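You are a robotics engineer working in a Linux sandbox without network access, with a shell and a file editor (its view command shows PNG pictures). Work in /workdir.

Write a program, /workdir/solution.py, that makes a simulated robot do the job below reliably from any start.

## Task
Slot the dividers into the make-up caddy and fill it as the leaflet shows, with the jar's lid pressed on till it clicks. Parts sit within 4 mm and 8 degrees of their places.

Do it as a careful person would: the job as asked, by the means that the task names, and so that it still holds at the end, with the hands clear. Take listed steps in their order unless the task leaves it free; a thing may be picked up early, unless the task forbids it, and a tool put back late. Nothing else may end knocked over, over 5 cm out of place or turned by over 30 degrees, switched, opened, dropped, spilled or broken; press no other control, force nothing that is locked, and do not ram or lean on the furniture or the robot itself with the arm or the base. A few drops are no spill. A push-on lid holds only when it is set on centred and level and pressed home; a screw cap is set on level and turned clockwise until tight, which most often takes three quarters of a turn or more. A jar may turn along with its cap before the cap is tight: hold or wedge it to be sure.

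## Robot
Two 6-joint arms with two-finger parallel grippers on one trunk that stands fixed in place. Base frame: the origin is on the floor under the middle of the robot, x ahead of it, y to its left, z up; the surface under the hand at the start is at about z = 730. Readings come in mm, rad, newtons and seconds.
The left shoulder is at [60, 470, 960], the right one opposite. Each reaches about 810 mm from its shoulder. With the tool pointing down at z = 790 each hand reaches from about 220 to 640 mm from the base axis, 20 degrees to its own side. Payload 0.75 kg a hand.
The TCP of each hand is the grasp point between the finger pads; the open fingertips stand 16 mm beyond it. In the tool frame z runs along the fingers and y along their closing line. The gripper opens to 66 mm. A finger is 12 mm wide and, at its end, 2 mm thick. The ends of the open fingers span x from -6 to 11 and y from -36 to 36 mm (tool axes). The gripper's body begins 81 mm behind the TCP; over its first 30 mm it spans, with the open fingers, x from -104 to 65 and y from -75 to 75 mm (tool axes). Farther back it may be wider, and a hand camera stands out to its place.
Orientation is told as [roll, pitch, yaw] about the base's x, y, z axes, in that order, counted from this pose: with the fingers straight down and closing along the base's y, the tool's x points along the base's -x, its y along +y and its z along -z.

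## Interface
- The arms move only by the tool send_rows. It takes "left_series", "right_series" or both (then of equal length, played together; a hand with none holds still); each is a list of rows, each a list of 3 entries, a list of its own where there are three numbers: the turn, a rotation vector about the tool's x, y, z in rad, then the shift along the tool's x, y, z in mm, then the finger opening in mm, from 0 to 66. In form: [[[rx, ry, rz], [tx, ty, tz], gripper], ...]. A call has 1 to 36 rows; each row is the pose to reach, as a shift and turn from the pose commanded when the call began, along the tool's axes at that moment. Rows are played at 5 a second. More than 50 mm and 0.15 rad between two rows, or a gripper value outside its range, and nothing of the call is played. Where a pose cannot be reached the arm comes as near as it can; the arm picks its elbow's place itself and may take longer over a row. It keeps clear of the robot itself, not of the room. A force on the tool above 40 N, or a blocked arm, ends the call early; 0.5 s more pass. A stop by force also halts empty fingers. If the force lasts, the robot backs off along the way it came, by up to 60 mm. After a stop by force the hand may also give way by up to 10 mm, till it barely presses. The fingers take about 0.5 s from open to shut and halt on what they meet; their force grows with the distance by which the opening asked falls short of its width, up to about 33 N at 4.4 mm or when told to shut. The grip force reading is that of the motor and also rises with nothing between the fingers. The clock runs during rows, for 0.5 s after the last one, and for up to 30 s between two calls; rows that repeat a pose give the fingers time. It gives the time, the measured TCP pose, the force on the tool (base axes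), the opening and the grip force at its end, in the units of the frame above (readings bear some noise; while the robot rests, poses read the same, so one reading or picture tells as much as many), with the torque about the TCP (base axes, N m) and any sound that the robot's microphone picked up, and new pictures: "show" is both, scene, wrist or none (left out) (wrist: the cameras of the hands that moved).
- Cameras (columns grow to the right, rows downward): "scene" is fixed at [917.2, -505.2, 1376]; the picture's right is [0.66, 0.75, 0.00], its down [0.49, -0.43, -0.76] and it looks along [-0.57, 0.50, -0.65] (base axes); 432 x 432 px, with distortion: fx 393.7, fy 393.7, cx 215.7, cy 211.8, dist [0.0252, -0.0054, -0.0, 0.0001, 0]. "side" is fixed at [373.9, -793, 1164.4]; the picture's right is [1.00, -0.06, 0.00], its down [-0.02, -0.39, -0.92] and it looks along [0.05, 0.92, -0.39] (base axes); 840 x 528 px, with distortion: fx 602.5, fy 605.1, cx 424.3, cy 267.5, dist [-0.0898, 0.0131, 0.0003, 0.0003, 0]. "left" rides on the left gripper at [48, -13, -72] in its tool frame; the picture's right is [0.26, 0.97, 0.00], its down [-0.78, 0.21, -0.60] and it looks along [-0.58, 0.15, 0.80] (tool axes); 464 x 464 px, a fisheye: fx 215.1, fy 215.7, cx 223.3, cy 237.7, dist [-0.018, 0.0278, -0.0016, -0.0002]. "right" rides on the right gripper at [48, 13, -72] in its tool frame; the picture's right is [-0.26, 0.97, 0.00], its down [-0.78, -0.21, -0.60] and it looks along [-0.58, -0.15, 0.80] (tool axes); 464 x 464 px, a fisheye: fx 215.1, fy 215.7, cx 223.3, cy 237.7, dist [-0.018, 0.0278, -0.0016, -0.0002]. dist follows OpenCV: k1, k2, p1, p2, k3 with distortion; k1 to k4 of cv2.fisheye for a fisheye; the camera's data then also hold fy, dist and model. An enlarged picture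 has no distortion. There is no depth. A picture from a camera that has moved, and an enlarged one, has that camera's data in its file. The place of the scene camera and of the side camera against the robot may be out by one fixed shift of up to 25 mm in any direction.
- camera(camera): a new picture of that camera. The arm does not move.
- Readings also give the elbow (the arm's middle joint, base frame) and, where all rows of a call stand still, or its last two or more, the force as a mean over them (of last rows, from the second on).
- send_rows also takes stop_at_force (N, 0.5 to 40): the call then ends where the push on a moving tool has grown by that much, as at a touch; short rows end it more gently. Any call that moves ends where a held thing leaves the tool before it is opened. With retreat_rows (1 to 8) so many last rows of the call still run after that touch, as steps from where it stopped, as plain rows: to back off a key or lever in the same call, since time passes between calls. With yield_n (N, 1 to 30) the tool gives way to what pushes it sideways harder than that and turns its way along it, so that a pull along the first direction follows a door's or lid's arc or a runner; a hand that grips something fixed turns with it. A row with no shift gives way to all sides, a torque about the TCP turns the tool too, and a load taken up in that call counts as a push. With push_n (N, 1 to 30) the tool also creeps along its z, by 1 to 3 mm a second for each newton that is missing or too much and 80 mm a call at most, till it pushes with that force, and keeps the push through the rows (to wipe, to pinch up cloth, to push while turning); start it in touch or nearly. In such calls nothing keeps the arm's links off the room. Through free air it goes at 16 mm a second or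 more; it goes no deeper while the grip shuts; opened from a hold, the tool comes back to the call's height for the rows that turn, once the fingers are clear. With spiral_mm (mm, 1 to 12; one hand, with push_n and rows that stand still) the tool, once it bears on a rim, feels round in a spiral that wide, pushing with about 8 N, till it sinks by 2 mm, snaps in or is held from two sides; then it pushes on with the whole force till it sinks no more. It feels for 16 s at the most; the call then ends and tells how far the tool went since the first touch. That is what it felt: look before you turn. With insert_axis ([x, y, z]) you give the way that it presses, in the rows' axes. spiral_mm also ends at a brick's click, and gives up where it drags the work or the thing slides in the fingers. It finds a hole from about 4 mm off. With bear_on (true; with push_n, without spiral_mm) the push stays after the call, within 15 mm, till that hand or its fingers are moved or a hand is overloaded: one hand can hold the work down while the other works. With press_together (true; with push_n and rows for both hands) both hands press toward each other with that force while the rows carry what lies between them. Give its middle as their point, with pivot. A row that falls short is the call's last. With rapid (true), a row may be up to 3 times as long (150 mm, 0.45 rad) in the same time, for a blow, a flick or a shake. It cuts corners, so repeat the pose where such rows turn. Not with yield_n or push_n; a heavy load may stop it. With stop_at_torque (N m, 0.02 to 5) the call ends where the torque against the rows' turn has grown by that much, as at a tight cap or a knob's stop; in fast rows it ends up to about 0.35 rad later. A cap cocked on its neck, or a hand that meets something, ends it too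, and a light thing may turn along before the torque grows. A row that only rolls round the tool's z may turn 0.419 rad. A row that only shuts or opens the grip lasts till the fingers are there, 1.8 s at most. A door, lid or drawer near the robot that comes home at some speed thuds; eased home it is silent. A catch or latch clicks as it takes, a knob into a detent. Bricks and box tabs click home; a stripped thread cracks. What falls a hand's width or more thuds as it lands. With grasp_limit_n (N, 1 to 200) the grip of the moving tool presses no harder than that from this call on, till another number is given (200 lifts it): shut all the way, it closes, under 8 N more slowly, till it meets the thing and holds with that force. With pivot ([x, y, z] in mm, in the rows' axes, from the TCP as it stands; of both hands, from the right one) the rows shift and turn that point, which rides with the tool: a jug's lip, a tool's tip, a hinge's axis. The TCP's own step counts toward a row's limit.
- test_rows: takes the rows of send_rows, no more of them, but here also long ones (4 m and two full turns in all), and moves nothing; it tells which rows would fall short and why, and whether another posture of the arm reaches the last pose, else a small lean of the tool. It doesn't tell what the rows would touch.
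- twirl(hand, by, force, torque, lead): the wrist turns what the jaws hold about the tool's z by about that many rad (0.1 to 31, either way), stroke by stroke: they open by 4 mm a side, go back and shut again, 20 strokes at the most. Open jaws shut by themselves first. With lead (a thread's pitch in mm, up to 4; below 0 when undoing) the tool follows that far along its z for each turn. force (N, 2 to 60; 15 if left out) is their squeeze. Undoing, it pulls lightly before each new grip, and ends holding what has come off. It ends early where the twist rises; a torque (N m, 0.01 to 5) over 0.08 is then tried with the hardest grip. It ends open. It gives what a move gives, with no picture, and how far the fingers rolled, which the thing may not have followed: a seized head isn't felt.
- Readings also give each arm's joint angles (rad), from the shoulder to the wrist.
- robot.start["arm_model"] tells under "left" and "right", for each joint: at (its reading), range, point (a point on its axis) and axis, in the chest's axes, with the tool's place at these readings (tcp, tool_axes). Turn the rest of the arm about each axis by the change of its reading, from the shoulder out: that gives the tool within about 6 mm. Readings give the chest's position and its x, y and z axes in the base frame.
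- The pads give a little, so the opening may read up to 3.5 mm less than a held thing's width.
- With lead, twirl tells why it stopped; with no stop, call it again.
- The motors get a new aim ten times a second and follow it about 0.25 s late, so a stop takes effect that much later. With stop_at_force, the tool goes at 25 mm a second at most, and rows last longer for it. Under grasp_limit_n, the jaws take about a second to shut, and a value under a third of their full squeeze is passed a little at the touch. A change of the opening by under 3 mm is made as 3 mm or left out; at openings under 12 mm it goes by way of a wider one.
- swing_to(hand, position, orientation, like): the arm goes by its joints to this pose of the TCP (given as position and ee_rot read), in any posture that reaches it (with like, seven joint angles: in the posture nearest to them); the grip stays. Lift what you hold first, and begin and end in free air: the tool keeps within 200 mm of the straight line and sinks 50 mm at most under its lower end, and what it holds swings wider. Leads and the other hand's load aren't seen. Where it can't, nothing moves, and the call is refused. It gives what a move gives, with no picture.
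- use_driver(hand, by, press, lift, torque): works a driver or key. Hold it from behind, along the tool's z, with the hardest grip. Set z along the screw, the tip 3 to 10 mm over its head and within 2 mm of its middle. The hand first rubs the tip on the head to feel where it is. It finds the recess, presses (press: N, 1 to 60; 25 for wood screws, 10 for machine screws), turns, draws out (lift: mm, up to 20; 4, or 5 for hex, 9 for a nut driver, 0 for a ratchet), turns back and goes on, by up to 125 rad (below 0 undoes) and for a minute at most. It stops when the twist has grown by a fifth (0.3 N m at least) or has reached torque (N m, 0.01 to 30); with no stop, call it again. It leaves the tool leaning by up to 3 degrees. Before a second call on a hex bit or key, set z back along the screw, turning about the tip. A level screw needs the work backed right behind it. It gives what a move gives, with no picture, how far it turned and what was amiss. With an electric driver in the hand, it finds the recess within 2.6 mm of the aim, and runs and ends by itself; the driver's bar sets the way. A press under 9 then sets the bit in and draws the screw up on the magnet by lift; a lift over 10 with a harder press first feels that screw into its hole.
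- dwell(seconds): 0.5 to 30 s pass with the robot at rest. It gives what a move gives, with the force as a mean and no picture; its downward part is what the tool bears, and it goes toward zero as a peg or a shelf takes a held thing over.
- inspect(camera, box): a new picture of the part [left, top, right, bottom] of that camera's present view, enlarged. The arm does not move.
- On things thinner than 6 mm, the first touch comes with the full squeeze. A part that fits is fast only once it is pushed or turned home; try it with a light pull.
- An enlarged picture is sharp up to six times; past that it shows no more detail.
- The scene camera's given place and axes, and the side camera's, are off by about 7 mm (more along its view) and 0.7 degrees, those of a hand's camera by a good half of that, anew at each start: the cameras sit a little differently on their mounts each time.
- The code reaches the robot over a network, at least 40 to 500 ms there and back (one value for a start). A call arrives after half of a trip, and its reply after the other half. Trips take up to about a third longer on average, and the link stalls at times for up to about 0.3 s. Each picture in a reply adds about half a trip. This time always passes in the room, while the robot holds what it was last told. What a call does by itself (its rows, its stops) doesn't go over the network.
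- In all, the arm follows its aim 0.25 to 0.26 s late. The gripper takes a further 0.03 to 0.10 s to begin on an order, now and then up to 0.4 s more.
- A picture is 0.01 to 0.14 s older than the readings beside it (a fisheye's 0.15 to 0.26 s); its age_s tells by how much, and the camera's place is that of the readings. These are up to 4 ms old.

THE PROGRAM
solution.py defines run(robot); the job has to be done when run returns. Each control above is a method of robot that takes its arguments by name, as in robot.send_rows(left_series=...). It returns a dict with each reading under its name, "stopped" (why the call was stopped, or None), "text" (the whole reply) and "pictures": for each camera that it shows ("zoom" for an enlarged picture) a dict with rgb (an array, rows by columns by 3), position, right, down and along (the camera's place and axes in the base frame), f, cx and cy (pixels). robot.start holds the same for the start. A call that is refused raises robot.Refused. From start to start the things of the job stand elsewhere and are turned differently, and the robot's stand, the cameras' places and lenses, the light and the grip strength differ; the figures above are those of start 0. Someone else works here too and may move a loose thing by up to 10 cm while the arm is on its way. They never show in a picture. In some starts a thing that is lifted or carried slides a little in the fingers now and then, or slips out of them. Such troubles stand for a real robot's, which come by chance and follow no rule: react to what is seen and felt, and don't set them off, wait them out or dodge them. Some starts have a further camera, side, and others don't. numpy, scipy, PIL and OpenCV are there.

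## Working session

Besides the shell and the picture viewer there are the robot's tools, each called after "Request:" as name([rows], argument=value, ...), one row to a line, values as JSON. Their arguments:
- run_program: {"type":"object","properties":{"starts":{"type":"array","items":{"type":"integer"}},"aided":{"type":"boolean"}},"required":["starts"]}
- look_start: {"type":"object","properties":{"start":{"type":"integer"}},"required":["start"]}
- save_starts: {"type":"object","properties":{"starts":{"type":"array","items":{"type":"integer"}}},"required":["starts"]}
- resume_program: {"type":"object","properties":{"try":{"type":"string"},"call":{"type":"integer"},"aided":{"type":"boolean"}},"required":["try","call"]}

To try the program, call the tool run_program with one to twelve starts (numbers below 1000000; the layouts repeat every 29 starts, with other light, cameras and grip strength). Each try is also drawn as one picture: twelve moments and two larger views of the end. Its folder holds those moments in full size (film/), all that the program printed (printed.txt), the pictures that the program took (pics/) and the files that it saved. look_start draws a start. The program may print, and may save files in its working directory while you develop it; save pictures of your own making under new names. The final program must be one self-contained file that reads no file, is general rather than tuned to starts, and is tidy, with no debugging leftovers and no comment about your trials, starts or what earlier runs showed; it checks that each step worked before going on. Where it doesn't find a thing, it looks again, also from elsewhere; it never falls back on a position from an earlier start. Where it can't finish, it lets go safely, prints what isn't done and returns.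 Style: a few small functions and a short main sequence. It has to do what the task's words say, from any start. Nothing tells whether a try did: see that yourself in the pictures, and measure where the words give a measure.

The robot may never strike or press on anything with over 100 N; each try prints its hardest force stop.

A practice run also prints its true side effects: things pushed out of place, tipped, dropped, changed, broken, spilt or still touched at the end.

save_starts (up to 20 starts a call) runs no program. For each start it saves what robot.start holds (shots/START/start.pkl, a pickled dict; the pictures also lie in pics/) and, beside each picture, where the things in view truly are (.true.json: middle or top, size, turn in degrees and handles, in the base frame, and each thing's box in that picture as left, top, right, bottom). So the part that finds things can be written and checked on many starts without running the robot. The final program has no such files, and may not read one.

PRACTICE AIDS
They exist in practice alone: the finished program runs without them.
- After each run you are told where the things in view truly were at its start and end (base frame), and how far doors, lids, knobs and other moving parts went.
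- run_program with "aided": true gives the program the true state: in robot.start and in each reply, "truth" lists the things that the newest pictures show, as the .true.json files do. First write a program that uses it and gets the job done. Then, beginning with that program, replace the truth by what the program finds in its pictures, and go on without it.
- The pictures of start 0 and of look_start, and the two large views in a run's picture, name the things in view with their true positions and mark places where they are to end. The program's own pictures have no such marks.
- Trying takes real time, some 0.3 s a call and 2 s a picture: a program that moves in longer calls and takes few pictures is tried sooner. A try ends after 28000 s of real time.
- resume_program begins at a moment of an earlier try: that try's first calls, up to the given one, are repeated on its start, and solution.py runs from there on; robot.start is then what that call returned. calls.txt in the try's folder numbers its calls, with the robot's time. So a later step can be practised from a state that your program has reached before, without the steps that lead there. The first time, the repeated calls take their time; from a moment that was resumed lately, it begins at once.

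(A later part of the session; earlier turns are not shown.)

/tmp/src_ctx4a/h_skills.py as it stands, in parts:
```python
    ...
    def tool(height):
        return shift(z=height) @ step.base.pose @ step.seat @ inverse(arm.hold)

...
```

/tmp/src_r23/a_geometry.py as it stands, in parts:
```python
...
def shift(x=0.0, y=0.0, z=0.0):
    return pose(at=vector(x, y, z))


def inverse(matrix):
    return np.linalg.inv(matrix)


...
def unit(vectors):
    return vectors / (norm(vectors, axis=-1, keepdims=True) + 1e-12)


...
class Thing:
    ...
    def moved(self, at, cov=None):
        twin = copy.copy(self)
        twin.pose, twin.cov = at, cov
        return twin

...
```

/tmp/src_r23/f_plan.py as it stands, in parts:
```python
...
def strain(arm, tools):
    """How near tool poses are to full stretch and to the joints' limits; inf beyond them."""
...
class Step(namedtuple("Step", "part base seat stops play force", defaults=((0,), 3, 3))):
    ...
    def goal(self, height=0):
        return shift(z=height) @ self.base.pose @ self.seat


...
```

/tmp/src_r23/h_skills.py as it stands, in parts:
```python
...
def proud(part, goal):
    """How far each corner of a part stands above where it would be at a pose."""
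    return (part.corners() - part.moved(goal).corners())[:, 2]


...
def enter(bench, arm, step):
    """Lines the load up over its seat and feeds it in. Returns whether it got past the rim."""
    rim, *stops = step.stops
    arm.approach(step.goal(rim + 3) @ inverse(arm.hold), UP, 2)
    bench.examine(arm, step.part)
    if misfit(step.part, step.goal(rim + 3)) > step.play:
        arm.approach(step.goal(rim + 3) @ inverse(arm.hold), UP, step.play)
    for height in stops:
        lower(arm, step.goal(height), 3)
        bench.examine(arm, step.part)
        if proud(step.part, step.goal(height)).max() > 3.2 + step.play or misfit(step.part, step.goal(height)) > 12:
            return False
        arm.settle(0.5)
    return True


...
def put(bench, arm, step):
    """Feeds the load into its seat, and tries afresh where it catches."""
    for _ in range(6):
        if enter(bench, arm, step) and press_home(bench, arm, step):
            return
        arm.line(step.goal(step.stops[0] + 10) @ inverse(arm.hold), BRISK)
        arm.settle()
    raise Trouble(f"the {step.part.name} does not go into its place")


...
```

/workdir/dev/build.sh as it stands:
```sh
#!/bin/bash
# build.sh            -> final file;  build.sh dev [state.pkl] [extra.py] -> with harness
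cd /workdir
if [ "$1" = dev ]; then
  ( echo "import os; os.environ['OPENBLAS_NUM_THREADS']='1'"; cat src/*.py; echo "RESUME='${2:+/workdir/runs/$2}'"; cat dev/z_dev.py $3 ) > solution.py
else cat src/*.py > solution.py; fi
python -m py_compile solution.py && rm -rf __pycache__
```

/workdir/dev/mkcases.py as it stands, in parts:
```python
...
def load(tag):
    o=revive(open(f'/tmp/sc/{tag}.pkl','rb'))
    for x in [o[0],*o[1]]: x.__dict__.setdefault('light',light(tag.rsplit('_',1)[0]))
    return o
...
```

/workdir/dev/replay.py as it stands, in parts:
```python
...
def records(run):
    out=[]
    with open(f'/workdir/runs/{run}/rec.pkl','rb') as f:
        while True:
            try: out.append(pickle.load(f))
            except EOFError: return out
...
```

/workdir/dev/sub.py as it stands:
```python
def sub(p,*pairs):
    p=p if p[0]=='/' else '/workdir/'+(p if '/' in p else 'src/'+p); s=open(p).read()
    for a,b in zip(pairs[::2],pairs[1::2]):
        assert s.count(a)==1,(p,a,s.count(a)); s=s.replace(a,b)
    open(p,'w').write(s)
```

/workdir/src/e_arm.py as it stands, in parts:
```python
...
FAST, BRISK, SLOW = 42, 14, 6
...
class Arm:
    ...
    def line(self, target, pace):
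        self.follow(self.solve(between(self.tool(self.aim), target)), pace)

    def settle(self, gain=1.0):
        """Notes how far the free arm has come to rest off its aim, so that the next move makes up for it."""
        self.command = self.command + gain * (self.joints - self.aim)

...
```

View /workdir/view/a.png

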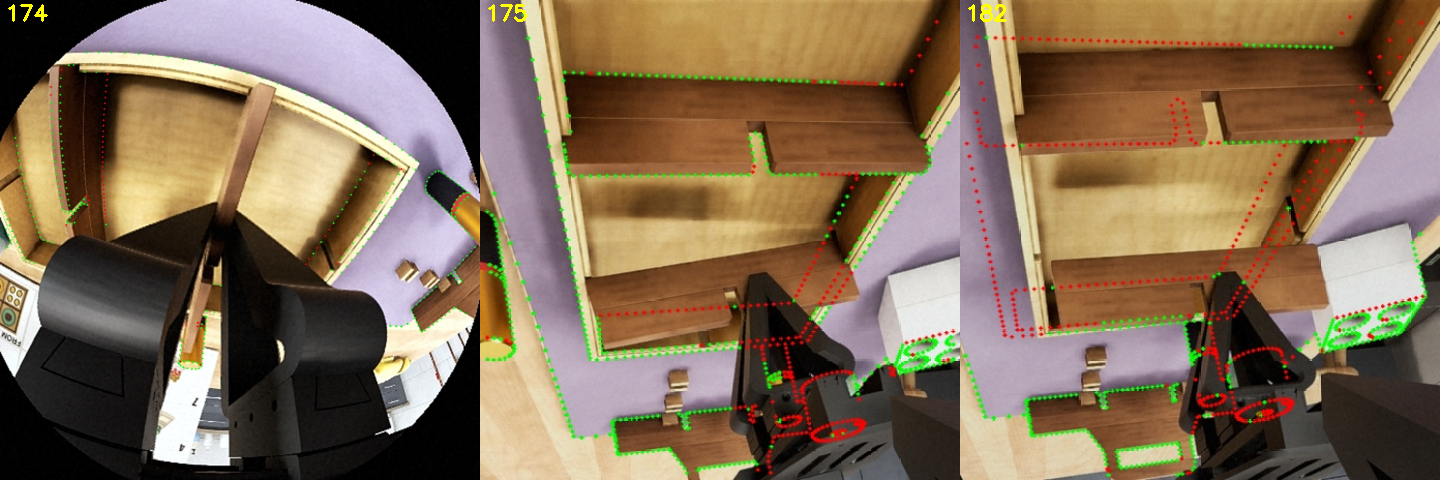

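```bash
cd /workdir/dev; python - <<'E'
from sub import sub
sub('h_skills.py','''    """Lines the load up over its seat and feeds it in. Returns whether it got past the rim."""
    rim, *stops = step.stops
''','''    """Lines the load up over its seat and feeds it in. Returns whether it got past the rim.

    A divider is aimed a little short, since the soft arm gives way outward when its load touches.
    """
    rim, *stops = step.stops
    inward = unit((arm.base @ arm.shoulder - step.goal())[:2, 3])
    step = step._replace(seat=shift(*0.8 * inward * ("divider" in step.part.name)) @ step.seat)
''','''    """Feeds the load into its seat, and tries afresh where it catches."""''','''    """Feeds the load into its seat, and tries afresh where it catches, as long as the hold allows that."""''',
'''        arm.line(step.goal(step.stops[0] + 10) @ inverse(arm.hold), BRISK)
        arm.settle()
''','''        depth = -proud(arm.load.moved(arm.tool() @ arm.hold), step.goal(step.stops[0] + 10)).min()
        arm.line(shift(z=depth) @ arm.tool(), BRISK)
        arm.settle()
        if strain(arm, step.goal() @ inverse(arm.hold)) == np.inf:
            break
''')
E
python - <<'E'
from st import *
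R=records('024_start357')
for i in (160,173,176,186,191): print(i,R[i][2].get('left_joint angles'))
E
cat two.sh; (time python fake.py 4) 2>&1 | tail -5
```

```text
160 None
173 [0.693, 1.131, 0.0, 0.586, 0.012, 1.356, 0.054]
176 [0.686, 1.124, 0.0, 0.536, 0.04, 1.541, 0.04]
186 [0.682, 1.147, 0.0, 0.518, 0.035, 1.541, 0.033]
191 [0.696, 0.981, 0.0, 0.827, -0.01, 1.208, 0.063]
#!/bin/bash
HALF=0 python "$@" > /tmp/two0.txt 2>&1 & HALF=1 python "$@" > /tmp/two1.txt 2>&1; wait; sort /tmp/two0.txt /tmp/two1.txt | sed 's/_start/_/'
calls 527 t 783 cpu 252

real	4m13.600s
user	4m1.686s
sys	0m10.124s
```

```bash
cd /workdir/dev; cat sb.py | head -40; ./two.sh sb.py '_0$' 2>&1 | tail -40 | cut -c1-150
```

```text
"""python sb.py PATTERN... : search benchmark on cached surveys. SEEDS=n HALF=0/1 EXTRA=name (an absent thing)"""
from mkcases import *
cv2.setNumThreads(1)
def bench(tag,seed):
    b,views,tr=load(tag); lab.DICE=np.random.default_rng(seed+1); calls.clear(); t0=time.time(); o=''
    extra=[Thing(n,SHAPES[n]) for n in os.environ.get('EXTRA','').split(',') if n]
    b.lost+=[t for t in b.parts+b.fixtures if t.name in os.environ.get('HIDE','').split(',') and t not in b.lost]
    if not b.lost+extra: return ''
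    found=search(views,b.lost+extra,b.obstacles()); mer={a[1]:r[1] for a,r in calls}
    for t in b.lost+extra:
        if t in extra and t not in found: o+=f' ({t.name[:5]} {mer[t]:.2f})'
        elif t not in found: o+=f' {t.name[:9]} MISSED {mer[t]:.2f}'
        elif t.name!='leaflet':
            d,tl=min((norm(c-t.centre()),tl) for n,c,tl in tr+[(t.name,np.ones(3)*999,0)] if n.endswith(t.name))
            if d>5 or abs(tl-tilt(t.pose)/DEG)>5: o+=f' WRONG {t.name[:9]} {t.pose[:3,3].round()} d{d:.0f} t{tilt(t.pose)/DEG:.0f}/{tl} {mer[t]:.2f}'
    return o+f' [{min([mer[t] for t in found]+[9]):.2f} {time.time()-t0:.0f}s] |'
calls=spy('find')
if __name__=='__main__':
    T=[t for p in sys.argv[1:] for t in tags() if re.search(p,t)]
    for tag in T[int(os.environ.get('HALF',0))::2 if 'HALF' in os.environ else 1]:
        o=''.join(bench(tag,s) for s in range(int(os.environ.get('SEED0',0)),int(os.environ.get('SEEDS',1))))
        if o: print(tag,o,flush=True)
013_0_0  [0.95 22s] |
013_11_0  [0.87 23s] |
013_17_0  [0.93 23s] |
013_1_0  [0.86 22s] |
013_20_0  [0.88 24s] |
013_22_0  [0.86 28s] |
013_2_0  [0.92 20s] |
013_3_0  [0.90 16s] |
013_4_0  [0.75 29s] |
013_5_0  [0.89 19s] |
013_6_0  [0.88 18s] |
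013_7_0  [0.94 18s] |
015_100_0  [0.82 25s] |
015_101_0  [0.88 20s] |
015_102_0  [0.91 19s] |
015_103_0  [0.85 19s] |
015_105_0  [0.85 35s] |
015_106_0  [0.79 29s] |
015_110_0  [0.89 16s] |
015_111_0  [0.90 17s] |
015_96_0  [0.91 17s] |
015_97_0  [0.89 20s] |
015_99_0  [0.96 19s] |
018_119_0  [0.89 19s] |
018_120_0  [0.83 40s] |
018_123_0  [0.85 22s] |
018_126_0  [0.93 21s] |
018_128_0  [0.87 27s] |
018_129_0  [0.78 32s] |
018_132_0  [0.92 25s] |
018_134_0  [0.98 22s] |
018_137_0  [0.88 31s] |
018_141_0  [0.89 24s] |
018_143_0  [0.88 20s] |
018_144_0  [0.91 22s] |
019_152_0  [0.94 20s] |
021_277_0  [0.93 20s] |
```

```bash
cd /workdir/dev; ./build.sh; rm -rf /tmp/src_r25; cp -r ../src /tmp/src_r25; wc -l ../solution.py; head -32 ../solution.py; df -h /workdir | tail -1
```

```text
1697 ../solution.py
"""Builds the make-up caddy in the leaflet's order, guided by the two hand cameras.

All poses are 4x4 matrices in mm. The parts' shapes are fitted to the edges in the
pictures; this gives where the parts are and where the hands truly are.
"""
import copy
import itertools
import time
from collections import namedtuple
from contextlib import suppress
from functools import cache, cached_property

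import cv2
import numpy as np
from numpy.linalg import norm
from scipy.linalg import block_diag
from scipy.spatial import ConvexHull
from scipy.spatial.transform import Rotation

DEG = np.pi / 180
UP = np.array([0.0, 0.0, 1.0])
DOWN = np.diag([-1.0, 1.0, -1.0, 1.0])
DICE = np.random.default_rng(0)


# ---------------------------------------------------------------- poses

def pose(rot=np.eye(3), at=(0, 0, 0)):
    """One pose, or a stack of them."""
    matrix = np.zeros(np.broadcast_shapes(np.shape(rot)[:-2], np.shape(at)[:-1]) + (4, 4))
    matrix[..., :3, :3], matrix[..., :3, 3], matrix[..., 3, 3] = rot, at, 1
    return matrix
/dev/vda        252G   38G   44G  47% /
```

Request:
run_program(starts=[377,379,382,385,386,389,392,394,397,400,403,404])

```text
start 377: the program ran to its end; ended at 1224 s after 587 calls; force stops 0; side effects: none; picture: runs/025_start377/film.png
truly, at the start (base frame, mm): short divider middle [482.0, 302.0, 758.0], turned -3.0 degrees; short divider middle [480.0, 252.0, 758.0], turned -3.0 degrees; handle divider middle [485.0, 352.0, 788.0], turned -3.0 degrees; lipstick holder middle [351.0, 246.0, 766.0], turned -2.0 degrees; gold lipstick middle [374.0, 184.0, 775.0], turned 72.0 degrees; gold lipstick middle [579.0, 187.0, 775.0], turned -180.0 degrees; gold lipstick middle [324.0, -125.0, 775.0], turned 179.0 degrees; gold lipstick middle [327.0, -23.0, 775.0], turned -175.0 degrees; brush stand middle [632.0, 291.0, 768.0], turned 116.0 degrees; blusher brush middle [569.0, -296.0, 807.0], turned -93.0 degrees; cotton pad jar middle [471.0, -146.0, 769.0], turned -93.0 degrees; toner bottle middle [571.0, -140.0, 799.0], turned -93.0 degrees; cologne bottle middle [486.0, -320.0, 782.0], turned 75.0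 degrees; cold cream jar middle [386.0, -126.0, 769.0], turned 6.0 degrees; jar lid middle [466.0, -241.0, 753.0], turned -93.0 degrees; purple work board middle [469.0, 35.0, 752.0], turned -93.0 degrees
truly, at the end (base frame, mm): short divider middle [518.0, 66.0, 764.0], turned -2.0 degrees; short divider middle [515.0, -10.0, 764.0], turned -2.0 degrees; handle divider middle [517.0, 28.0, 794.0], turned -92.0 degrees; lipstick holder middle [485.0, 104.0, 772.0], turned 88.0 degrees; gold lipstick middle [471.0, 119.0, 807.0], turned -4.0 degrees; gold lipstick middle [500.0, 118.0, 807.0], turned 167.0 degrees; gold lipstick middle [471.0, 90.0, 807.0], turned -110.0 degrees; gold lipstick middle [499.0, 89.0, 807.0], turned -169.0 degrees; brush stand middle [556.0, 104.0, 774.0], turned 67.0 degrees; blusher brush middle [556.0, 104.0, 827.0], turned 67.0 degrees; cotton pad jar middle [549.0, -48.0, 775.0], turned -137.0 degrees; toner bottle middle [552.0, 28.0, 805.0], turned -135.0 degrees; cologne bottle middle [483.0, 30.0, 788.0], turned 25.0 degrees; cold cream jar middle [477.0, -47.0, 775.0], turned 60.0 degrees; jar lid middle [549.0, -48.0, 812.0], turned -12.0 degrees
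The caddy is complete.

start 379: the program ran to its end; ended at 1442 s after 813 calls; force stops 0; side effects: none; picture: runs/025_start379/film.png
truly, at the start (base frame, mm): short divider middle [408.0, 347.0, 758.0], turned 8.0 degrees; short divider middle [416.0, 297.0, 758.0], turned 8.0 degrees; handle divider middle [401.0, 396.0, 788.0], turned 8.0 degrees; lipstick holder middle [300.0, 214.0, 766.0], turned -70.0 degrees; gold lipstick middle [368.0, 255.0, 775.0], turned 86.0 degrees; gold lipstick middle [295.0, 349.0, 775.0], turned -122.0 degrees; gold lipstick middle [306.0, -12.0, 775.0], turned 148.0 degrees; gold lipstick middle [396.0, -52.0, 775.0], turned 131.0 degrees; brush stand middle [609.0, 205.0, 764.0], turned -87.0 degrees; blusher brush middle [609.0, -223.0, 807.0], turned -82.0 degrees; cotton pad jar middle [508.0, -91.0, 769.0], turned 26.0 degrees; toner bottle middle [624.0, -122.0, 799.0], turned -179.0 degrees; cologne bottle middle [614.0, -284.0, 772.0], turned -3.0 degrees; cold cream jar middle [379.0, -150.0, 769.0], turned -109.0 degrees; jar lid middle [497.0, -189.0, 753.0], turned -82.0 degrees; purple work board middle [447.0, 82.0, 752.0], turned -82.0 degrees
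truly, at the end (base frame, mm): short divider middle [487.0, 125.0, 764.0], turned 8.0 degrees; short divider middle [498.0, 50.0, 764.0], turned -172.0 degrees; handle divider middle [493.0, 88.0, 794.0], turned -82.0 degrees; lipstick holder middle [450.0, 157.0, 772.0], turned 9.0 degrees; gold lipstick middle [433.0, 170.0, 807.0], turned 4.0 degrees; gold lipstick middle [437.0, 141.0, 807.0], turned -106.0 degrees; gold lipstick middle [465.0, 145.0, 807.0], turned -157.0 degrees; gold lipstick middle [461.0, 174.0, 807.0], turned 124.0 degrees; brush stand middle [519.0, 168.0, 774.0], turned 171.0 degrees; blusher brush middle [518.0, 167.0, 827.0], turned 38.0 degrees; cotton pad jar middle [537.0, 17.0, 775.0], turned 14.0 degrees; toner bottle middle [529.0, 94.0, 805.0], turned -136.0 degrees; cologne bottle middle [458.0, 84.0, 788.0], turned 63.0 degrees; cold cream jar middle [469.0, 7.0, 775.0], turned -45.0 degrees; jar lid middle [537.0, 17.0, 812.0], turned -121.0 degrees
Setback: the gold lipstick does not go into its place
The caddy is complete.

start 382: the program ran to its end; ended at 1191 s after 653 calls; force stops 0; side effects: none; picture: runs/025_start382/film.png
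truly, at the start (base frame, mm): short divider middle [425.0, 223.0, 758.0], turned -6.0 degrees; short divider middle [421.0, 173.0, 758.0], turned -6.0 degrees; handle divider middle [430.0, 272.0, 788.0], turned -6.0 degrees; lipstick holder middle [294.0, 115.0, 766.0], turned 52.0 degrees; gold lipstick middle [467.0, 101.0, 775.0], turned 85.0 degrees; gold lipstick middle [573.0, -43.0, 765.0], turned 154.0 degrees; gold lipstick middle [580.0, -201.0, 740.0], turned -95.0 degrees; gold lipstick middle [231.0, -175.0, 775.0], turned 54.0 degrees; brush stand middle [549.0, 176.0, 768.0], turned 135.0 degrees; blusher brush middle [482.0, -379.0, 807.0], turned -96.0 degrees; cotton pad jar middle [281.0, -115.0, 769.0], turned -69.0 degrees; toner bottle middle [528.0, -277.0, 799.0], turned 142.0 degrees; cologne bottle middle [296.0, -302.0, 782.0], turned 131.0 degrees; cold cream jar middle [302.0, -199.0, 769.0], turned 88.0 degrees; jar lid middle [382.0, -319.0, 753.0], turned -96.0 degrees; purple work board middle [399.0, -44.0, 752.0], turned -96.0 degrees
truly, at the end (base frame, mm): short divider middle [448.0, -10.0, 764.0], turned -6.0 degrees; short divider middle [441.0, -85.0, 764.0], turned -6.0 degrees; handle divider middle [444.0, -47.0, 794.0], turned -96.0 degrees; lipstick holder middle [418.0, 29.0, 772.0], turned 85.0 degrees; gold lipstick middle [432.0, 13.0, 807.0], turned 118.0 degrees; gold lipstick middle [434.0, 42.0, 807.0], turned 150.0 degrees; gold lipstick middle [403.0, 16.0, 807.0], turned -83.0 degrees; gold lipstick middle [406.0, 44.0, 807.0], turned 94.0 degrees; brush stand middle [489.0, 25.0, 774.0], turned 83.0 degrees; blusher brush middle [489.0, 25.0, 827.0], turned 16.0 degrees; cotton pad jar middle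 [473.0, -127.0, 775.0], turned -48.0 degrees; toner bottle middle [480.0, -49.0, 805.0], turned -173.0 degrees; cologne bottle middle [410.0, -43.0, 788.0], turned -176.0 degrees; cold cream jar middle [401.0, -120.0, 775.0], turned 126.0 degrees; jar lid middle [473.0, -127.0, 812.0], turned -167.0 degrees
The caddy is complete.

start 385: the program ran to its end; ended at 1164 s after 585 calls; force stops 0; side effects: none; picture: runs/025_start385/film.png
truly, at the start (base frame, mm): short divider middle [417.0, 296.0, 758.0], turned 5.0 degrees; short divider middle [421.0, 247.0, 758.0], turned 5.0 degrees; handle divider middle [413.0, 346.0, 788.0], turned 5.0 degrees; lipstick holder middle [284.0, 248.0, 766.0], turned 79.0 degrees; gold lipstick middle [336.0, 374.0, 775.0], turned -69.0 degrees; gold lipstick middle [591.0, 77.0, 775.0], turned 161.0 degrees; gold lipstick middle [301.0, -151.0, 775.0], turned 39.0 degrees; gold lipstick middle [319.0, -30.0, 775.0], turned 124.0 degrees; brush stand middle [288.0, 148.0, 768.0], turned -14.0 degrees; blusher brush middle [582.0, -285.0, 807.0], turned -85.0 degrees; cotton pad jar middle [465.0, -149.0, 769.0], turned -85.0 degrees; toner bottle middle [564.0, -131.0, 799.0], turned -85.0 degrees; cologne bottle middle [571.0, -215.0, 782.0], turned -85.0 degrees; cold cream jar middle [382.0, -215.0, 769.0], turned 132.0 degrees; jar lid middle [473.0, -244.0, 753.0], turned -85.0 degrees; purple work board middle [440.0, 29.0, 752.0], turned -85.0 degrees
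truly, at the end (base frame, mm): short divider middle [483.0, 69.0, 764.0], turned 5.0 degrees; short divider middle [490.0, -6.0, 764.0], turned 5.0 degrees; handle divider middle [486.0, 32.0, 794.0], turned -85.0 degrees; lipstick holder middle [446.0, 104.0, 772.0], turned 96.0 degrees; gold lipstick middle [429.0, 116.0, 807.0], turned 1.0 degrees; gold lipstick middle [434.0, 89.0, 807.0], turned -96.0 degrees; gold lipstick middle [459.0, 120.0, 807.0], turned 34.0 degrees; gold lipstick middle [462.0, 91.0, 807.0], turned -170.0 degrees; brush stand middle [516.0, 110.0, 774.0], turned 63.0 degrees; blusher brush middle [516.0, 110.0, 827.0], turned -140.0 degrees; cotton pad jar middle [528.0, -41.0, 775.0], turned -10.0 degrees; toner bottle middle [523.0, 36.0, 805.0], turned -44.0 degrees; cologne bottle middle [452.0, 29.0, 788.0], turned -39.0 degrees; cold cream jar middle [458.0, -47.0, 775.0], turned -153.0 degrees; jar lid middle [528.0, -41.0, 812.0], turned -127.0 degrees
Setback: stopped in row 7 (left hand): the held thing left the tool; the commanded pose is now the measured one
The caddy is complete.

start 386: the program ran to its end; ended at 1445 s after 709 calls; force stops 0; side effects: none; picture: runs/025_start386/film.png
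truly, at the start (base frame, mm): short divider middle [619.0, 294.0, 758.0], turned -32.0 degrees; short divider middle [592.0, 252.0, 758.0], turned -32.0 degrees; handle divider middle [646.0, 337.0, 788.0], turned -32.0 degrees; lipstick holder middle [430.0, 219.0, 766.0], turned -101.0 degrees; gold lipstick middle [646.0, 13.0, 765.0], turned 38.0 degrees; gold lipstick middle [549.0, 227.0, 775.0], turned -148.0 degrees; gold lipstick middle [341.0, 135.0, 775.0], turned -104.0 degrees; gold lipstick middle [335.0, -9.0, 775.0], turned 72.0 degrees; brush stand middle [524.0, 356.0, 768.0], turned 61.0 degrees; blusher brush middle [399.0, -268.0, 807.0], turned -122.0 degrees; cotton pad jar middle [388.0, -89.0, 769.0], turned -122.0 degrees; toner bottle middle [478.0, -134.0, 799.0], turned -122.0 degrees; cologne bottle middle [383.0, -358.0, 772.0], turned -113.0 degrees; cold cream jar middle [273.0, -72.0, 769.0], turned -33.0 degrees; jar lid middle [337.0, -170.0, 753.0], turned -122.0 degrees; purple work board middle [476.0, 68.0, 752.0], turned -122.0 degrees
truly, at the end (base frame, mm): short divider middle [541.0, 68.0, 764.0], turned -33.0 degrees; short divider middle [500.0, 5.0, 764.0], turned -33.0 degrees; handle divider middle [520.0, 36.0, 794.0], turned -123.0 degrees; lipstick holder middle [531.0, 118.0, 772.0], turned -124.0 degrees; gold lipstick middle [535.0, 98.0, 807.0], turned 30.0 degrees; gold lipstick middle [551.0, 122.0, 807.0], turned 123.0 degrees; gold lipstick middle [511.0, 115.0, 807.0], turned -140.0 degrees; gold lipstick middle [527.0, 139.0, 807.0], turned 14.0 degrees; brush stand middle [592.0, 81.0, 774.0], turned -64.0 degrees; blusher brush middle [592.0, 80.0, 827.0], turned 35.0 degrees; cotton pad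 jar middle [509.0, -45.0, 775.0], turned -132.0 degrees; toner bottle middle [550.0, 18.0, 805.0], turned -72.0 degrees; cologne bottle middle [489.0, 57.0, 788.0], turned -27.0 degrees; cold cream jar middle [449.0, -7.0, 775.0], turned -143.0 degrees; jar lid middle [509.0, -45.0, 812.0], turned -67.0 degrees
The caddy is complete.

start 389: the program ran to its end; ended at 1359 s after 661 calls; force stops 0; side effects: none; picture: runs/025_start389/film.png
truly, at the start (base frame, mm): short divider middle [462.0, 224.0, 758.0], turned -5.0 degrees; short divider middle [457.0, 174.0, 758.0], turned -5.0 degrees; handle divider middle [466.0, 273.0, 788.0], turned -5.0 degrees; lipstick holder middle [327.0, 156.0, 766.0], turned -36.0 degrees; gold lipstick middle [656.0, 192.0, 740.0], turned 82.0 degrees; gold lipstick middle [623.0, 45.0, 765.0], turned 74.0 degrees; gold lipstick middle [282.0, -57.0, 775.0], turned 64.0 degrees; gold lipstick middle [633.0, -73.0, 740.0], turned 82.0 degrees; brush stand middle [584.0, 115.0, 768.0], turned 164.0 degrees; blusher brush middle [525.0, -377.0, 807.0], turned -95.0 degrees; cotton pad jar middle [433.0, -224.0, 769.0], turned -95.0 degrees; toner bottle middle [524.0, -244.0, 799.0], turned 2.0 degrees; cologne bottle middle [540.0, -449.0, 772.0], turned 88.0 degrees; cold cream jar middle [296.0, -169.0, 769.0], turned 56.0 degrees; jar lid middle [425.0, -318.0, 753.0], turned -95.0 degrees; purple work board middle [439.0, -43.0, 752.0], turned -95.0 degrees
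truly, at the end (base frame, mm): short divider middle [488.0, -7.0, 764.0], turned -5.0 degrees; short divider middle [481.0, -83.0, 764.0], turned 175.0 degrees; handle divider middle [484.0, -44.0, 794.0], turned -95.0 degrees; lipstick holder middle [455.0, 34.0, 772.0], turned -4.0 degrees; gold lipstick middle [469.0, 18.0, 807.0], turned 22.0 degrees; gold lipstick middle [440.0, 22.0, 807.0], turned 140.0 degrees; gold lipstick middle [442.0, 49.0, 807.0], turned 55.0 degrees; gold lipstick middle [471.0, 47.0, 807.0], turned -42.0 degrees; brush stand middle [527.0, 28.0, 774.0], turned 144.0 degrees; blusher brush middle [526.0, 28.0, 827.0], turned -155.0 degrees; cotton pad jar middle [512.0, -124.0, 775.0], turned -72.0 degrees; toner bottle middle [522.0, -47.0, 805.0], turned -47.0 degrees; cologne bottle middle [449.0, -41.0, 788.0], turned 52.0 degrees; cold cream jar middle [442.0, -117.0, 775.0], turned 33.0 degrees; jar lid middle [512.0, -124.0, 812.0], turned -128.0 degrees
Setback: the cold cream jar is not where it was
The caddy is complete.

start 392: the program ran to its end; ended at 1136 s after 639 calls; force stops 0; side effects: none; picture: runs/025_start392/film.png
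truly, at the start (base frame, mm): short divider middle [358.0, 338.0, 758.0], turned 4.0 degrees; short divider middle [362.0, 289.0, 758.0], turned 4.0 degrees; handle divider middle [355.0, 388.0, 788.0], turned 4.0 degrees; lipstick holder middle [253.0, 215.0, 766.0], turned 15.0 degrees; gold lipstick middle [324.0, 248.0, 775.0], turned -21.0 degrees; gold lipstick middle [259.0, 120.0, 775.0], turned 62.0 degrees; gold lipstick middle [283.0, -56.0, 775.0], turned 125.0 degrees; gold lipstick middle [549.0, 78.0, 765.0], turned 128.0 degrees; brush stand middle [530.0, 314.0, 766.0], turned -84.0 degrees; blusher brush middle [514.0, -245.0, 807.0], turned -86.0 degrees; cotton pad jar middle [390.0, -122.0, 769.0], turned -54.0 degrees; toner bottle middle [499.0, -91.0, 799.0], turned -86.0 degrees; cologne bottle middle [303.0, -241.0, 782.0], turned 84.0 degrees; cold cream jar middle [261.0, -126.0, 769.0], turned -142.0 degrees; jar lid middle [406.0, -203.0, 753.0], turned -86.0 degrees; caddy tray middle [422.0, 74.0, 756.0], turned -86.0 degrees
truly, at the end (base frame, mm): short divider middle [420.0, 111.0, 764.0], turned 4.0 degrees; short divider middle [425.0, 35.0, 764.0], turned -176.0 degrees; handle divider middle [423.0, 73.0, 794.0], turned -86.0 degrees; lipstick holder middle [384.0, 143.0, 772.0], turned 4.0 degrees; gold lipstick middle [396.0, 159.0, 807.0], turned 27.0 degrees; gold lipstick middle [398.0, 131.0, 807.0], turned 117.0 degrees; gold lipstick middle [368.0, 158.0, 807.0], turned 154.0 degrees; gold lipstick middle [371.0, 129.0, 807.0], turned -122.0 degrees; brush stand middle [454.0, 152.0, 774.0], turned 162.0 degrees; blusher brush middle [454.0, 151.0, 827.0], turned -146.0 degrees; cotton pad jar middle [463.0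, 2.0, 775.0], turned -95.0 degrees; toner bottle middle [459.0, 77.0, 805.0], turned -128.0 degrees; cologne bottle middle [386.0, 72.0, 788.0], turned 3.0 degrees; cold cream jar middle [393.0, -5.0, 775.0], turned 140.0 degrees; jar lid middle [463.0, 2.0, 812.0], turned -160.0 degrees
The caddy is complete.

start 394: the program ran to its end; ended at 1195 s after 612 calls; force stops 0; side effects: none; picture: runs/025_start394/film.png
truly, at the start (base frame, mm): short divider middle [334.0, 218.0, 758.0], turned 0.0 degrees; short divider middle [334.0, 168.0, 758.0], turned 0.0 degrees; handle divider middle [335.0, 268.0, 788.0], turned 0.0 degrees; lipstick holder middle [248.0, 104.0, 766.0], turned 139.0 degrees; gold lipstick middle [481.0, 16.0, 775.0], turned -46.0 degrees; gold lipstick middle [328.0, 125.0, 775.0], turned -46.0 degrees; gold lipstick middle [238.0, -168.0, 775.0], turned -28.0 degrees; gold lipstick middle [207.0, -112.0, 775.0], turned -1.0 degrees; brush stand middle [465.0, 184.0, 768.0], turned -70.0 degrees; blusher brush middle [445.0, -376.0, 807.0], turned -90.0 degrees; cotton pad jar middle [341.0, -230.0, 769.0], turned -90.0 degrees; toner bottle middle [441.0, -221.0, 799.0], turned -90.0 degrees; cologne bottle middle [241.0, -362.0, 782.0], turned 36.0 degrees; cold cream jar middle [260.0, -246.0, 769.0], turned -75.0 degrees; jar lid middle [340.0, -325.0, 753.0], turned -90.0 degrees; caddy tray middle [377.0, -50.0, 756.0], turned -90.0 degrees
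truly, at the end (base frame, mm): short divider middle [379.0, -15.0, 764.0], turned 0.0 degrees; short divider middle [379.0, -91.0, 764.0], turned 0.0 degrees; handle divider middle [378.0, -53.0, 794.0], turned -90.0 degrees; lipstick holder middle [343.0, 25.0, 772.0], turned -179.0 degrees; gold lipstick middle [358.0, 10.0, 807.0], turned 27.0 degrees; gold lipstick middle [329.0, 10.0, 807.0], turned 33.0 degrees; gold lipstick middle [358.0, 39.0, 807.0], turned -26.0 degrees; gold lipstick middle [329.0, 38.0, 807.0], turned 79.0 degrees; brush stand middle [416.0, 23.0, 774.0], turned -82.0 degrees; blusher brush middle [415.0, 23.0, 827.0], turned -157.0 degrees; cotton pad jar middle [414.0, -129.0, 775.0], turned -173.0 degrees; toner bottle middle [415.0, -53.0, 805.0], turned -112.0 degrees; cologne bottle middle [344.0, -53.0, 788.0], turned -105.0 degrees; cold cream jar middle [343.0, -129.0, 775.0], turned -92.0 degrees; jar lid middle [414.0, -129.0, 812.0], turned -67.0 degrees
Setback: stopped in row 7 (left hand): the held thing left the tool; the commanded pose is now the measured one
The caddy is complete.

start 397: the program ran to its end; ended at 1310 s after 625 calls; force stops 0; side effects: none; picture: runs/025_start397/film.png
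truly, at the start (base frame, mm): short divider middle [362.0, 315.0, 758.0], turned 3.0 degrees; short divider middle [365.0, 265.0, 758.0], turned 3.0 degrees; handle divider middle [360.0, 365.0, 788.0], turned 3.0 degrees; lipstick holder middle [351.0, 216.0, 766.0], turned 5.0 degrees; gold lipstick middle [473.0, 323.0, 775.0], turned 116.0 degrees; gold lipstick middle [525.0, 81.0, 775.0], turned 42.0 degrees; gold lipstick middle [472.0, -153.0, 775.0], turned 5.0 degrees; gold lipstick middle [257.0, -10.0, 775.0], turned 68.0 degrees; brush stand middle [519.0, 223.0, 768.0], turned -84.0 degrees; blusher brush middle [508.0, -271.0, 807.0], turned -87.0 degrees; cotton pad jar middle [404.0, -121.0, 769.0], turned -28.0 degrees; toner bottle middle [601.0, -34.0, 757.0], turned -81.0 degrees; cologne bottle middle [293.0, -238.0, 782.0], turned 159.0 degrees; cold cream jar middle [279.0, -74.0, 769.0], turned -81.0 degrees; jar lid middle [400.0, -227.0, 753.0], turned -87.0 degrees; caddy tray middle [421.0, 50.0, 756.0], turned -87.0 degrees
truly, at the end (base frame, mm): short divider middle [419.0, 88.0, 764.0], turned 3.0 degrees; short divider middle [423.0, 12.0, 764.0], turned -177.0 degrees; handle divider middle [421.0, 50.0, 794.0], turned -87.0 degrees; lipstick holder middle [383.0, 125.0, 772.0], turned 94.0 degrees; gold lipstick middle [399.0, 112.0, 807.0], turned 77.0 degrees; gold lipstick middle [367.0, 138.0, 807.0], turned 63.0 degrees; gold lipstick middle [397.0, 139.0, 807.0], turned -34.0 degrees; gold lipstick middle [370.0, 109.0, 807.0], turned 141.0 degrees; brush stand middle [452.0, 129.0, 774.0], turned -159.0 degrees; blusher brush middle [451.0, 129.0, 827.0], turned -12.0 degrees; cotton pad jar middle [460.0, -23.0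, 775.0], turned 71.0 degrees; toner bottle middle [457.0, 50.0, 805.0], turned -157.0 degrees; cologne bottle middle [386.0, 48.0, 788.0], turned 64.0 degrees; cold cream jar middle [390.0, -27.0, 775.0], turned -141.0 degrees; jar lid middle [460.0, -23.0, 812.0], turned -11.0 degrees
The caddy is complete.

start 400: the program ran to its end; ended at 1351 s after 728 calls; force stops 0; side effects: none; picture: runs/025_start400/film.png
truly, at the start (base frame, mm): short divider middle [365.0, 315.0, 758.0], turned 4.0 degrees; short divider middle [368.0, 265.0, 758.0], turned 4.0 degrees; handle divider middle [361.0, 364.0, 788.0], turned 4.0 degrees; lipstick holder middle [238.0, 266.0, 766.0], turned -122.0 degrees; gold lipstick middle [249.0, 135.0, 775.0], turned 87.0 degrees; gold lipstick middle [383.0, 224.0, 775.0], turned 135.0 degrees; gold lipstick middle [254.0, -190.0, 775.0], turned 103.0 degrees; gold lipstick middle [270.0, 35.0, 775.0], turned -109.0 degrees; brush stand middle [555.0, 194.0, 763.0], turned 62.0 degrees; blusher brush middle [519.0, -269.0, 807.0], turned -86.0 degrees; cotton pad jar middle [382.0, -139.0, 769.0], turned -105.0 degrees; toner bottle middle [553.0, -145.0, 799.0], turned 5.0 degrees; cologne bottle middle [556.0, -329.0, 772.0], turned 165.0 degrees; cold cream jar middle [293.0, -121.0, 769.0], turned -35.0 degrees; jar lid middle [411.0, -227.0, 753.0], turned -86.0 degrees; caddy tray middle [428.0, 50.0, 756.0], turned -86.0 degrees
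truly, at the end (base frame, mm): short divider middle [426.0, 87.0, 764.0], turned 4.0 degrees; short divider middle [431.0, 12.0, 764.0], turned 4.0 degrees; handle divider middle [428.0, 49.0, 794.0], turned -86.0 degrees; lipstick holder middle [389.0, 125.0, 772.0], turned 96.0 degrees; gold lipstick middle [405.0, 112.0, 807.0], turned 153.0 degrees; gold lipstick middle [377.0, 108.0, 807.0], turned 170.0 degrees; gold lipstick middle [373.0, 138.0, 807.0], turned 138.0 degrees; gold lipstick middle [403.0, 141.0, 807.0], turned -71.0 degrees; brush stand middle [457.0, 128.0, 774.0], turned -41.0 degrees; blusher brush middle [458.0, 128.0, 827.0], turned -12.0 degrees; cotton pad jar middle [468.0, -24.0, 775.0], turned -147.0 degrees; toner bottle middle [464.0, 54.0, 805.0], turned 47.0 degrees; cologne bottle middle [393.0, 47.0, 788.0], turned -136.0 degrees; cold cream jar middle [397.0, -28.0, 775.0], turned -83.0 degrees; jar lid middle [468.0, -24.0, 812.0], turned -6.0 degrees
The caddy is complete.

start 403: the program ran to its end; ended at 1337 s after 640 calls; force stops 0; side effects: none; picture: runs/025_start403/film.png
truly, at the start (base frame, mm): short divider middle [473.0, 258.0, 758.0], turned -15.0 degrees; short divider middle [460.0, 210.0, 758.0], turned -15.0 degrees; handle divider middle [485.0, 307.0, 788.0], turned -15.0 degrees; lipstick holder middle [342.0, 276.0, 766.0], turned 26.0 degrees; gold lipstick middle [481.0, 150.0, 775.0], turned 171.0 degrees; gold lipstick middle [302.0, 216.0, 775.0], turned 96.0 degrees; gold lipstick middle [574.0, -156.0, 740.0], turned 75.0 degrees; gold lipstick middle [233.0, -113.0, 775.0], turned 30.0 degrees; brush stand middle [607.0, 202.0, 768.0], turned 117.0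 degrees; blusher brush middle [435.0, -345.0, 807.0], turned -105.0 degrees; cotton pad jar middle [370.0, -178.0, 769.0], turned -105.0 degrees; toner bottle middle [470.0, -193.0, 799.0], turned -105.0 degrees; cologne bottle middle [448.0, -276.0, 782.0], turned -105.0 degrees; cold cream jar middle [289.0, -163.0, 769.0], turned 156.0 degrees; jar lid middle [346.0, -270.0, 753.0], turned -105.0 degrees; purple work board middle [406.0, -1.0, 752.0], turned -105.0 degrees
truly, at the end (base frame, mm): short divider middle [459.0, 23.0, 764.0], turned -15.0 degrees; short divider middle [440.0, -50.0, 764.0], turned -15.0 degrees; handle divider middle [449.0, -14.0, 794.0], turned -105.0 degrees; lipstick holder middle [434.0, 67.0, 772.0], turned -16.0 degrees; gold lipstick middle [443.0, 50.0, 807.0], turned 153.0 degrees; gold lipstick middle [451.0, 77.0, 807.0], turned -9.0 degrees; gold lipstick middle [424.0, 84.0, 807.0], turned -179.0 degrees; gold lipstick middle [417.0, 57.0, 807.0], turned 113.0 degrees; brush stand middle [505.0, 49.0, 774.0], turned 66.0 degrees; blusher brush middle [504.0, 49.0, 827.0], turned -134.0 degrees; cotton pad jar middle [466.0, -96.0, 775.0], turned 17.0 degrees; toner bottle middle [485.0, -25.0, 805.0], turned -146.0 degrees; cologne bottle middle [416.0, -3.0, 788.0], turned -180.0 degrees; cold cream jar middle [395.0, -79.0, 775.0], turned 92.0 degrees; jar lid middle [466.0, -96.0, 812.0], turned -6.0 degrees
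Setback: the lipstick holder is not where it was
The caddy is complete.

start 404: the program ran to its end; ended at 1128 s after 550 calls; force stops 0; side effects: none; picture: runs/025_start404/film.png
truly, at the start (base frame, mm): short divider middle [359.0, 313.0, 758.0], turned 2.0 degrees; short divider middle [360.0, 263.0, 758.0], turned 2.0 degrees; handle divider middle [358.0, 363.0, 788.0], turned 2.0 degrees; lipstick holder middle [236.0, 272.0, 766.0], turned -150.0 degrees; gold lipstick middle [430.0, 448.0, 740.0], turned 2.0 degrees; gold lipstick middle [305.0, 183.0, 775.0], turned 45.0 degrees; gold lipstick middle [237.0, -100.0, 775.0], turned -164.0 degrees; gold lipstick middle [319.0, -114.0, 775.0], turned 133.0 degrees; brush stand middle [481.0, 243.0, 768.0], turned -79.0 degrees; blusher brush middle [490.0, -277.0, 807.0], turned -88.0 degrees; cotton pad jar middle [395.0, -151.0, 769.0], turned -102.0 degrees; toner bottle middle [501.0, -121.0, 799.0], turned 149.0 degrees; cologne bottle middle [434.0, -356.0, 772.0], turned -50.0 degrees; cold cream jar middle [304.0, -170.0, 769.0], turned 179.0 degrees; jar lid middle [384.0, -230.0, 753.0], turned -88.0 degrees; caddy tray middle [411.0, 46.0, 756.0], turned -88.0 degrees
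truly, at the end (base frame, mm): short divider middle [408.0, 85.0, 764.0], turned 2.0 degrees; short divider middle [411.0, 9.0, 764.0], turned 2.0 degrees; handle divider middle [409.0, 47.0, 794.0], turned -88.0 degrees; lipstick holder middle [372.0, 122.0, 772.0], turned 4.0 degrees; gold lipstick middle [386.0, 109.0, 807.0], turned -75.0 degrees; gold lipstick middle [356.0, 135.0, 807.0], turned -20.0 degrees; gold lipstick middle [358.0, 107.0, 807.0], turned -59.0 degrees; gold lipstick middle [385.0, 137.0, 807.0], turned 136.0 degrees; brush stand middle [442.0, 122.0, 774.0], turned -171.0 degrees; blusher brush middle [442.0, 123.0, 827.0], turned -149.0 degrees; cotton pad jar middle [447.0, -28.0, 775.0], turned -138.0 degrees; toner bottle middle [447.0, 47.0, 805.0], turned 128.0 degrees; cologne bottle middle [375.0, 47.0, 788.0], turned -111.0 degrees; cold cream jar middle [377.0, -31.0, 775.0], turned 123.0 degrees; jar lid middle [447.0, -28.0, 812.0], turned -167.0 degrees
The caddy is complete.
```

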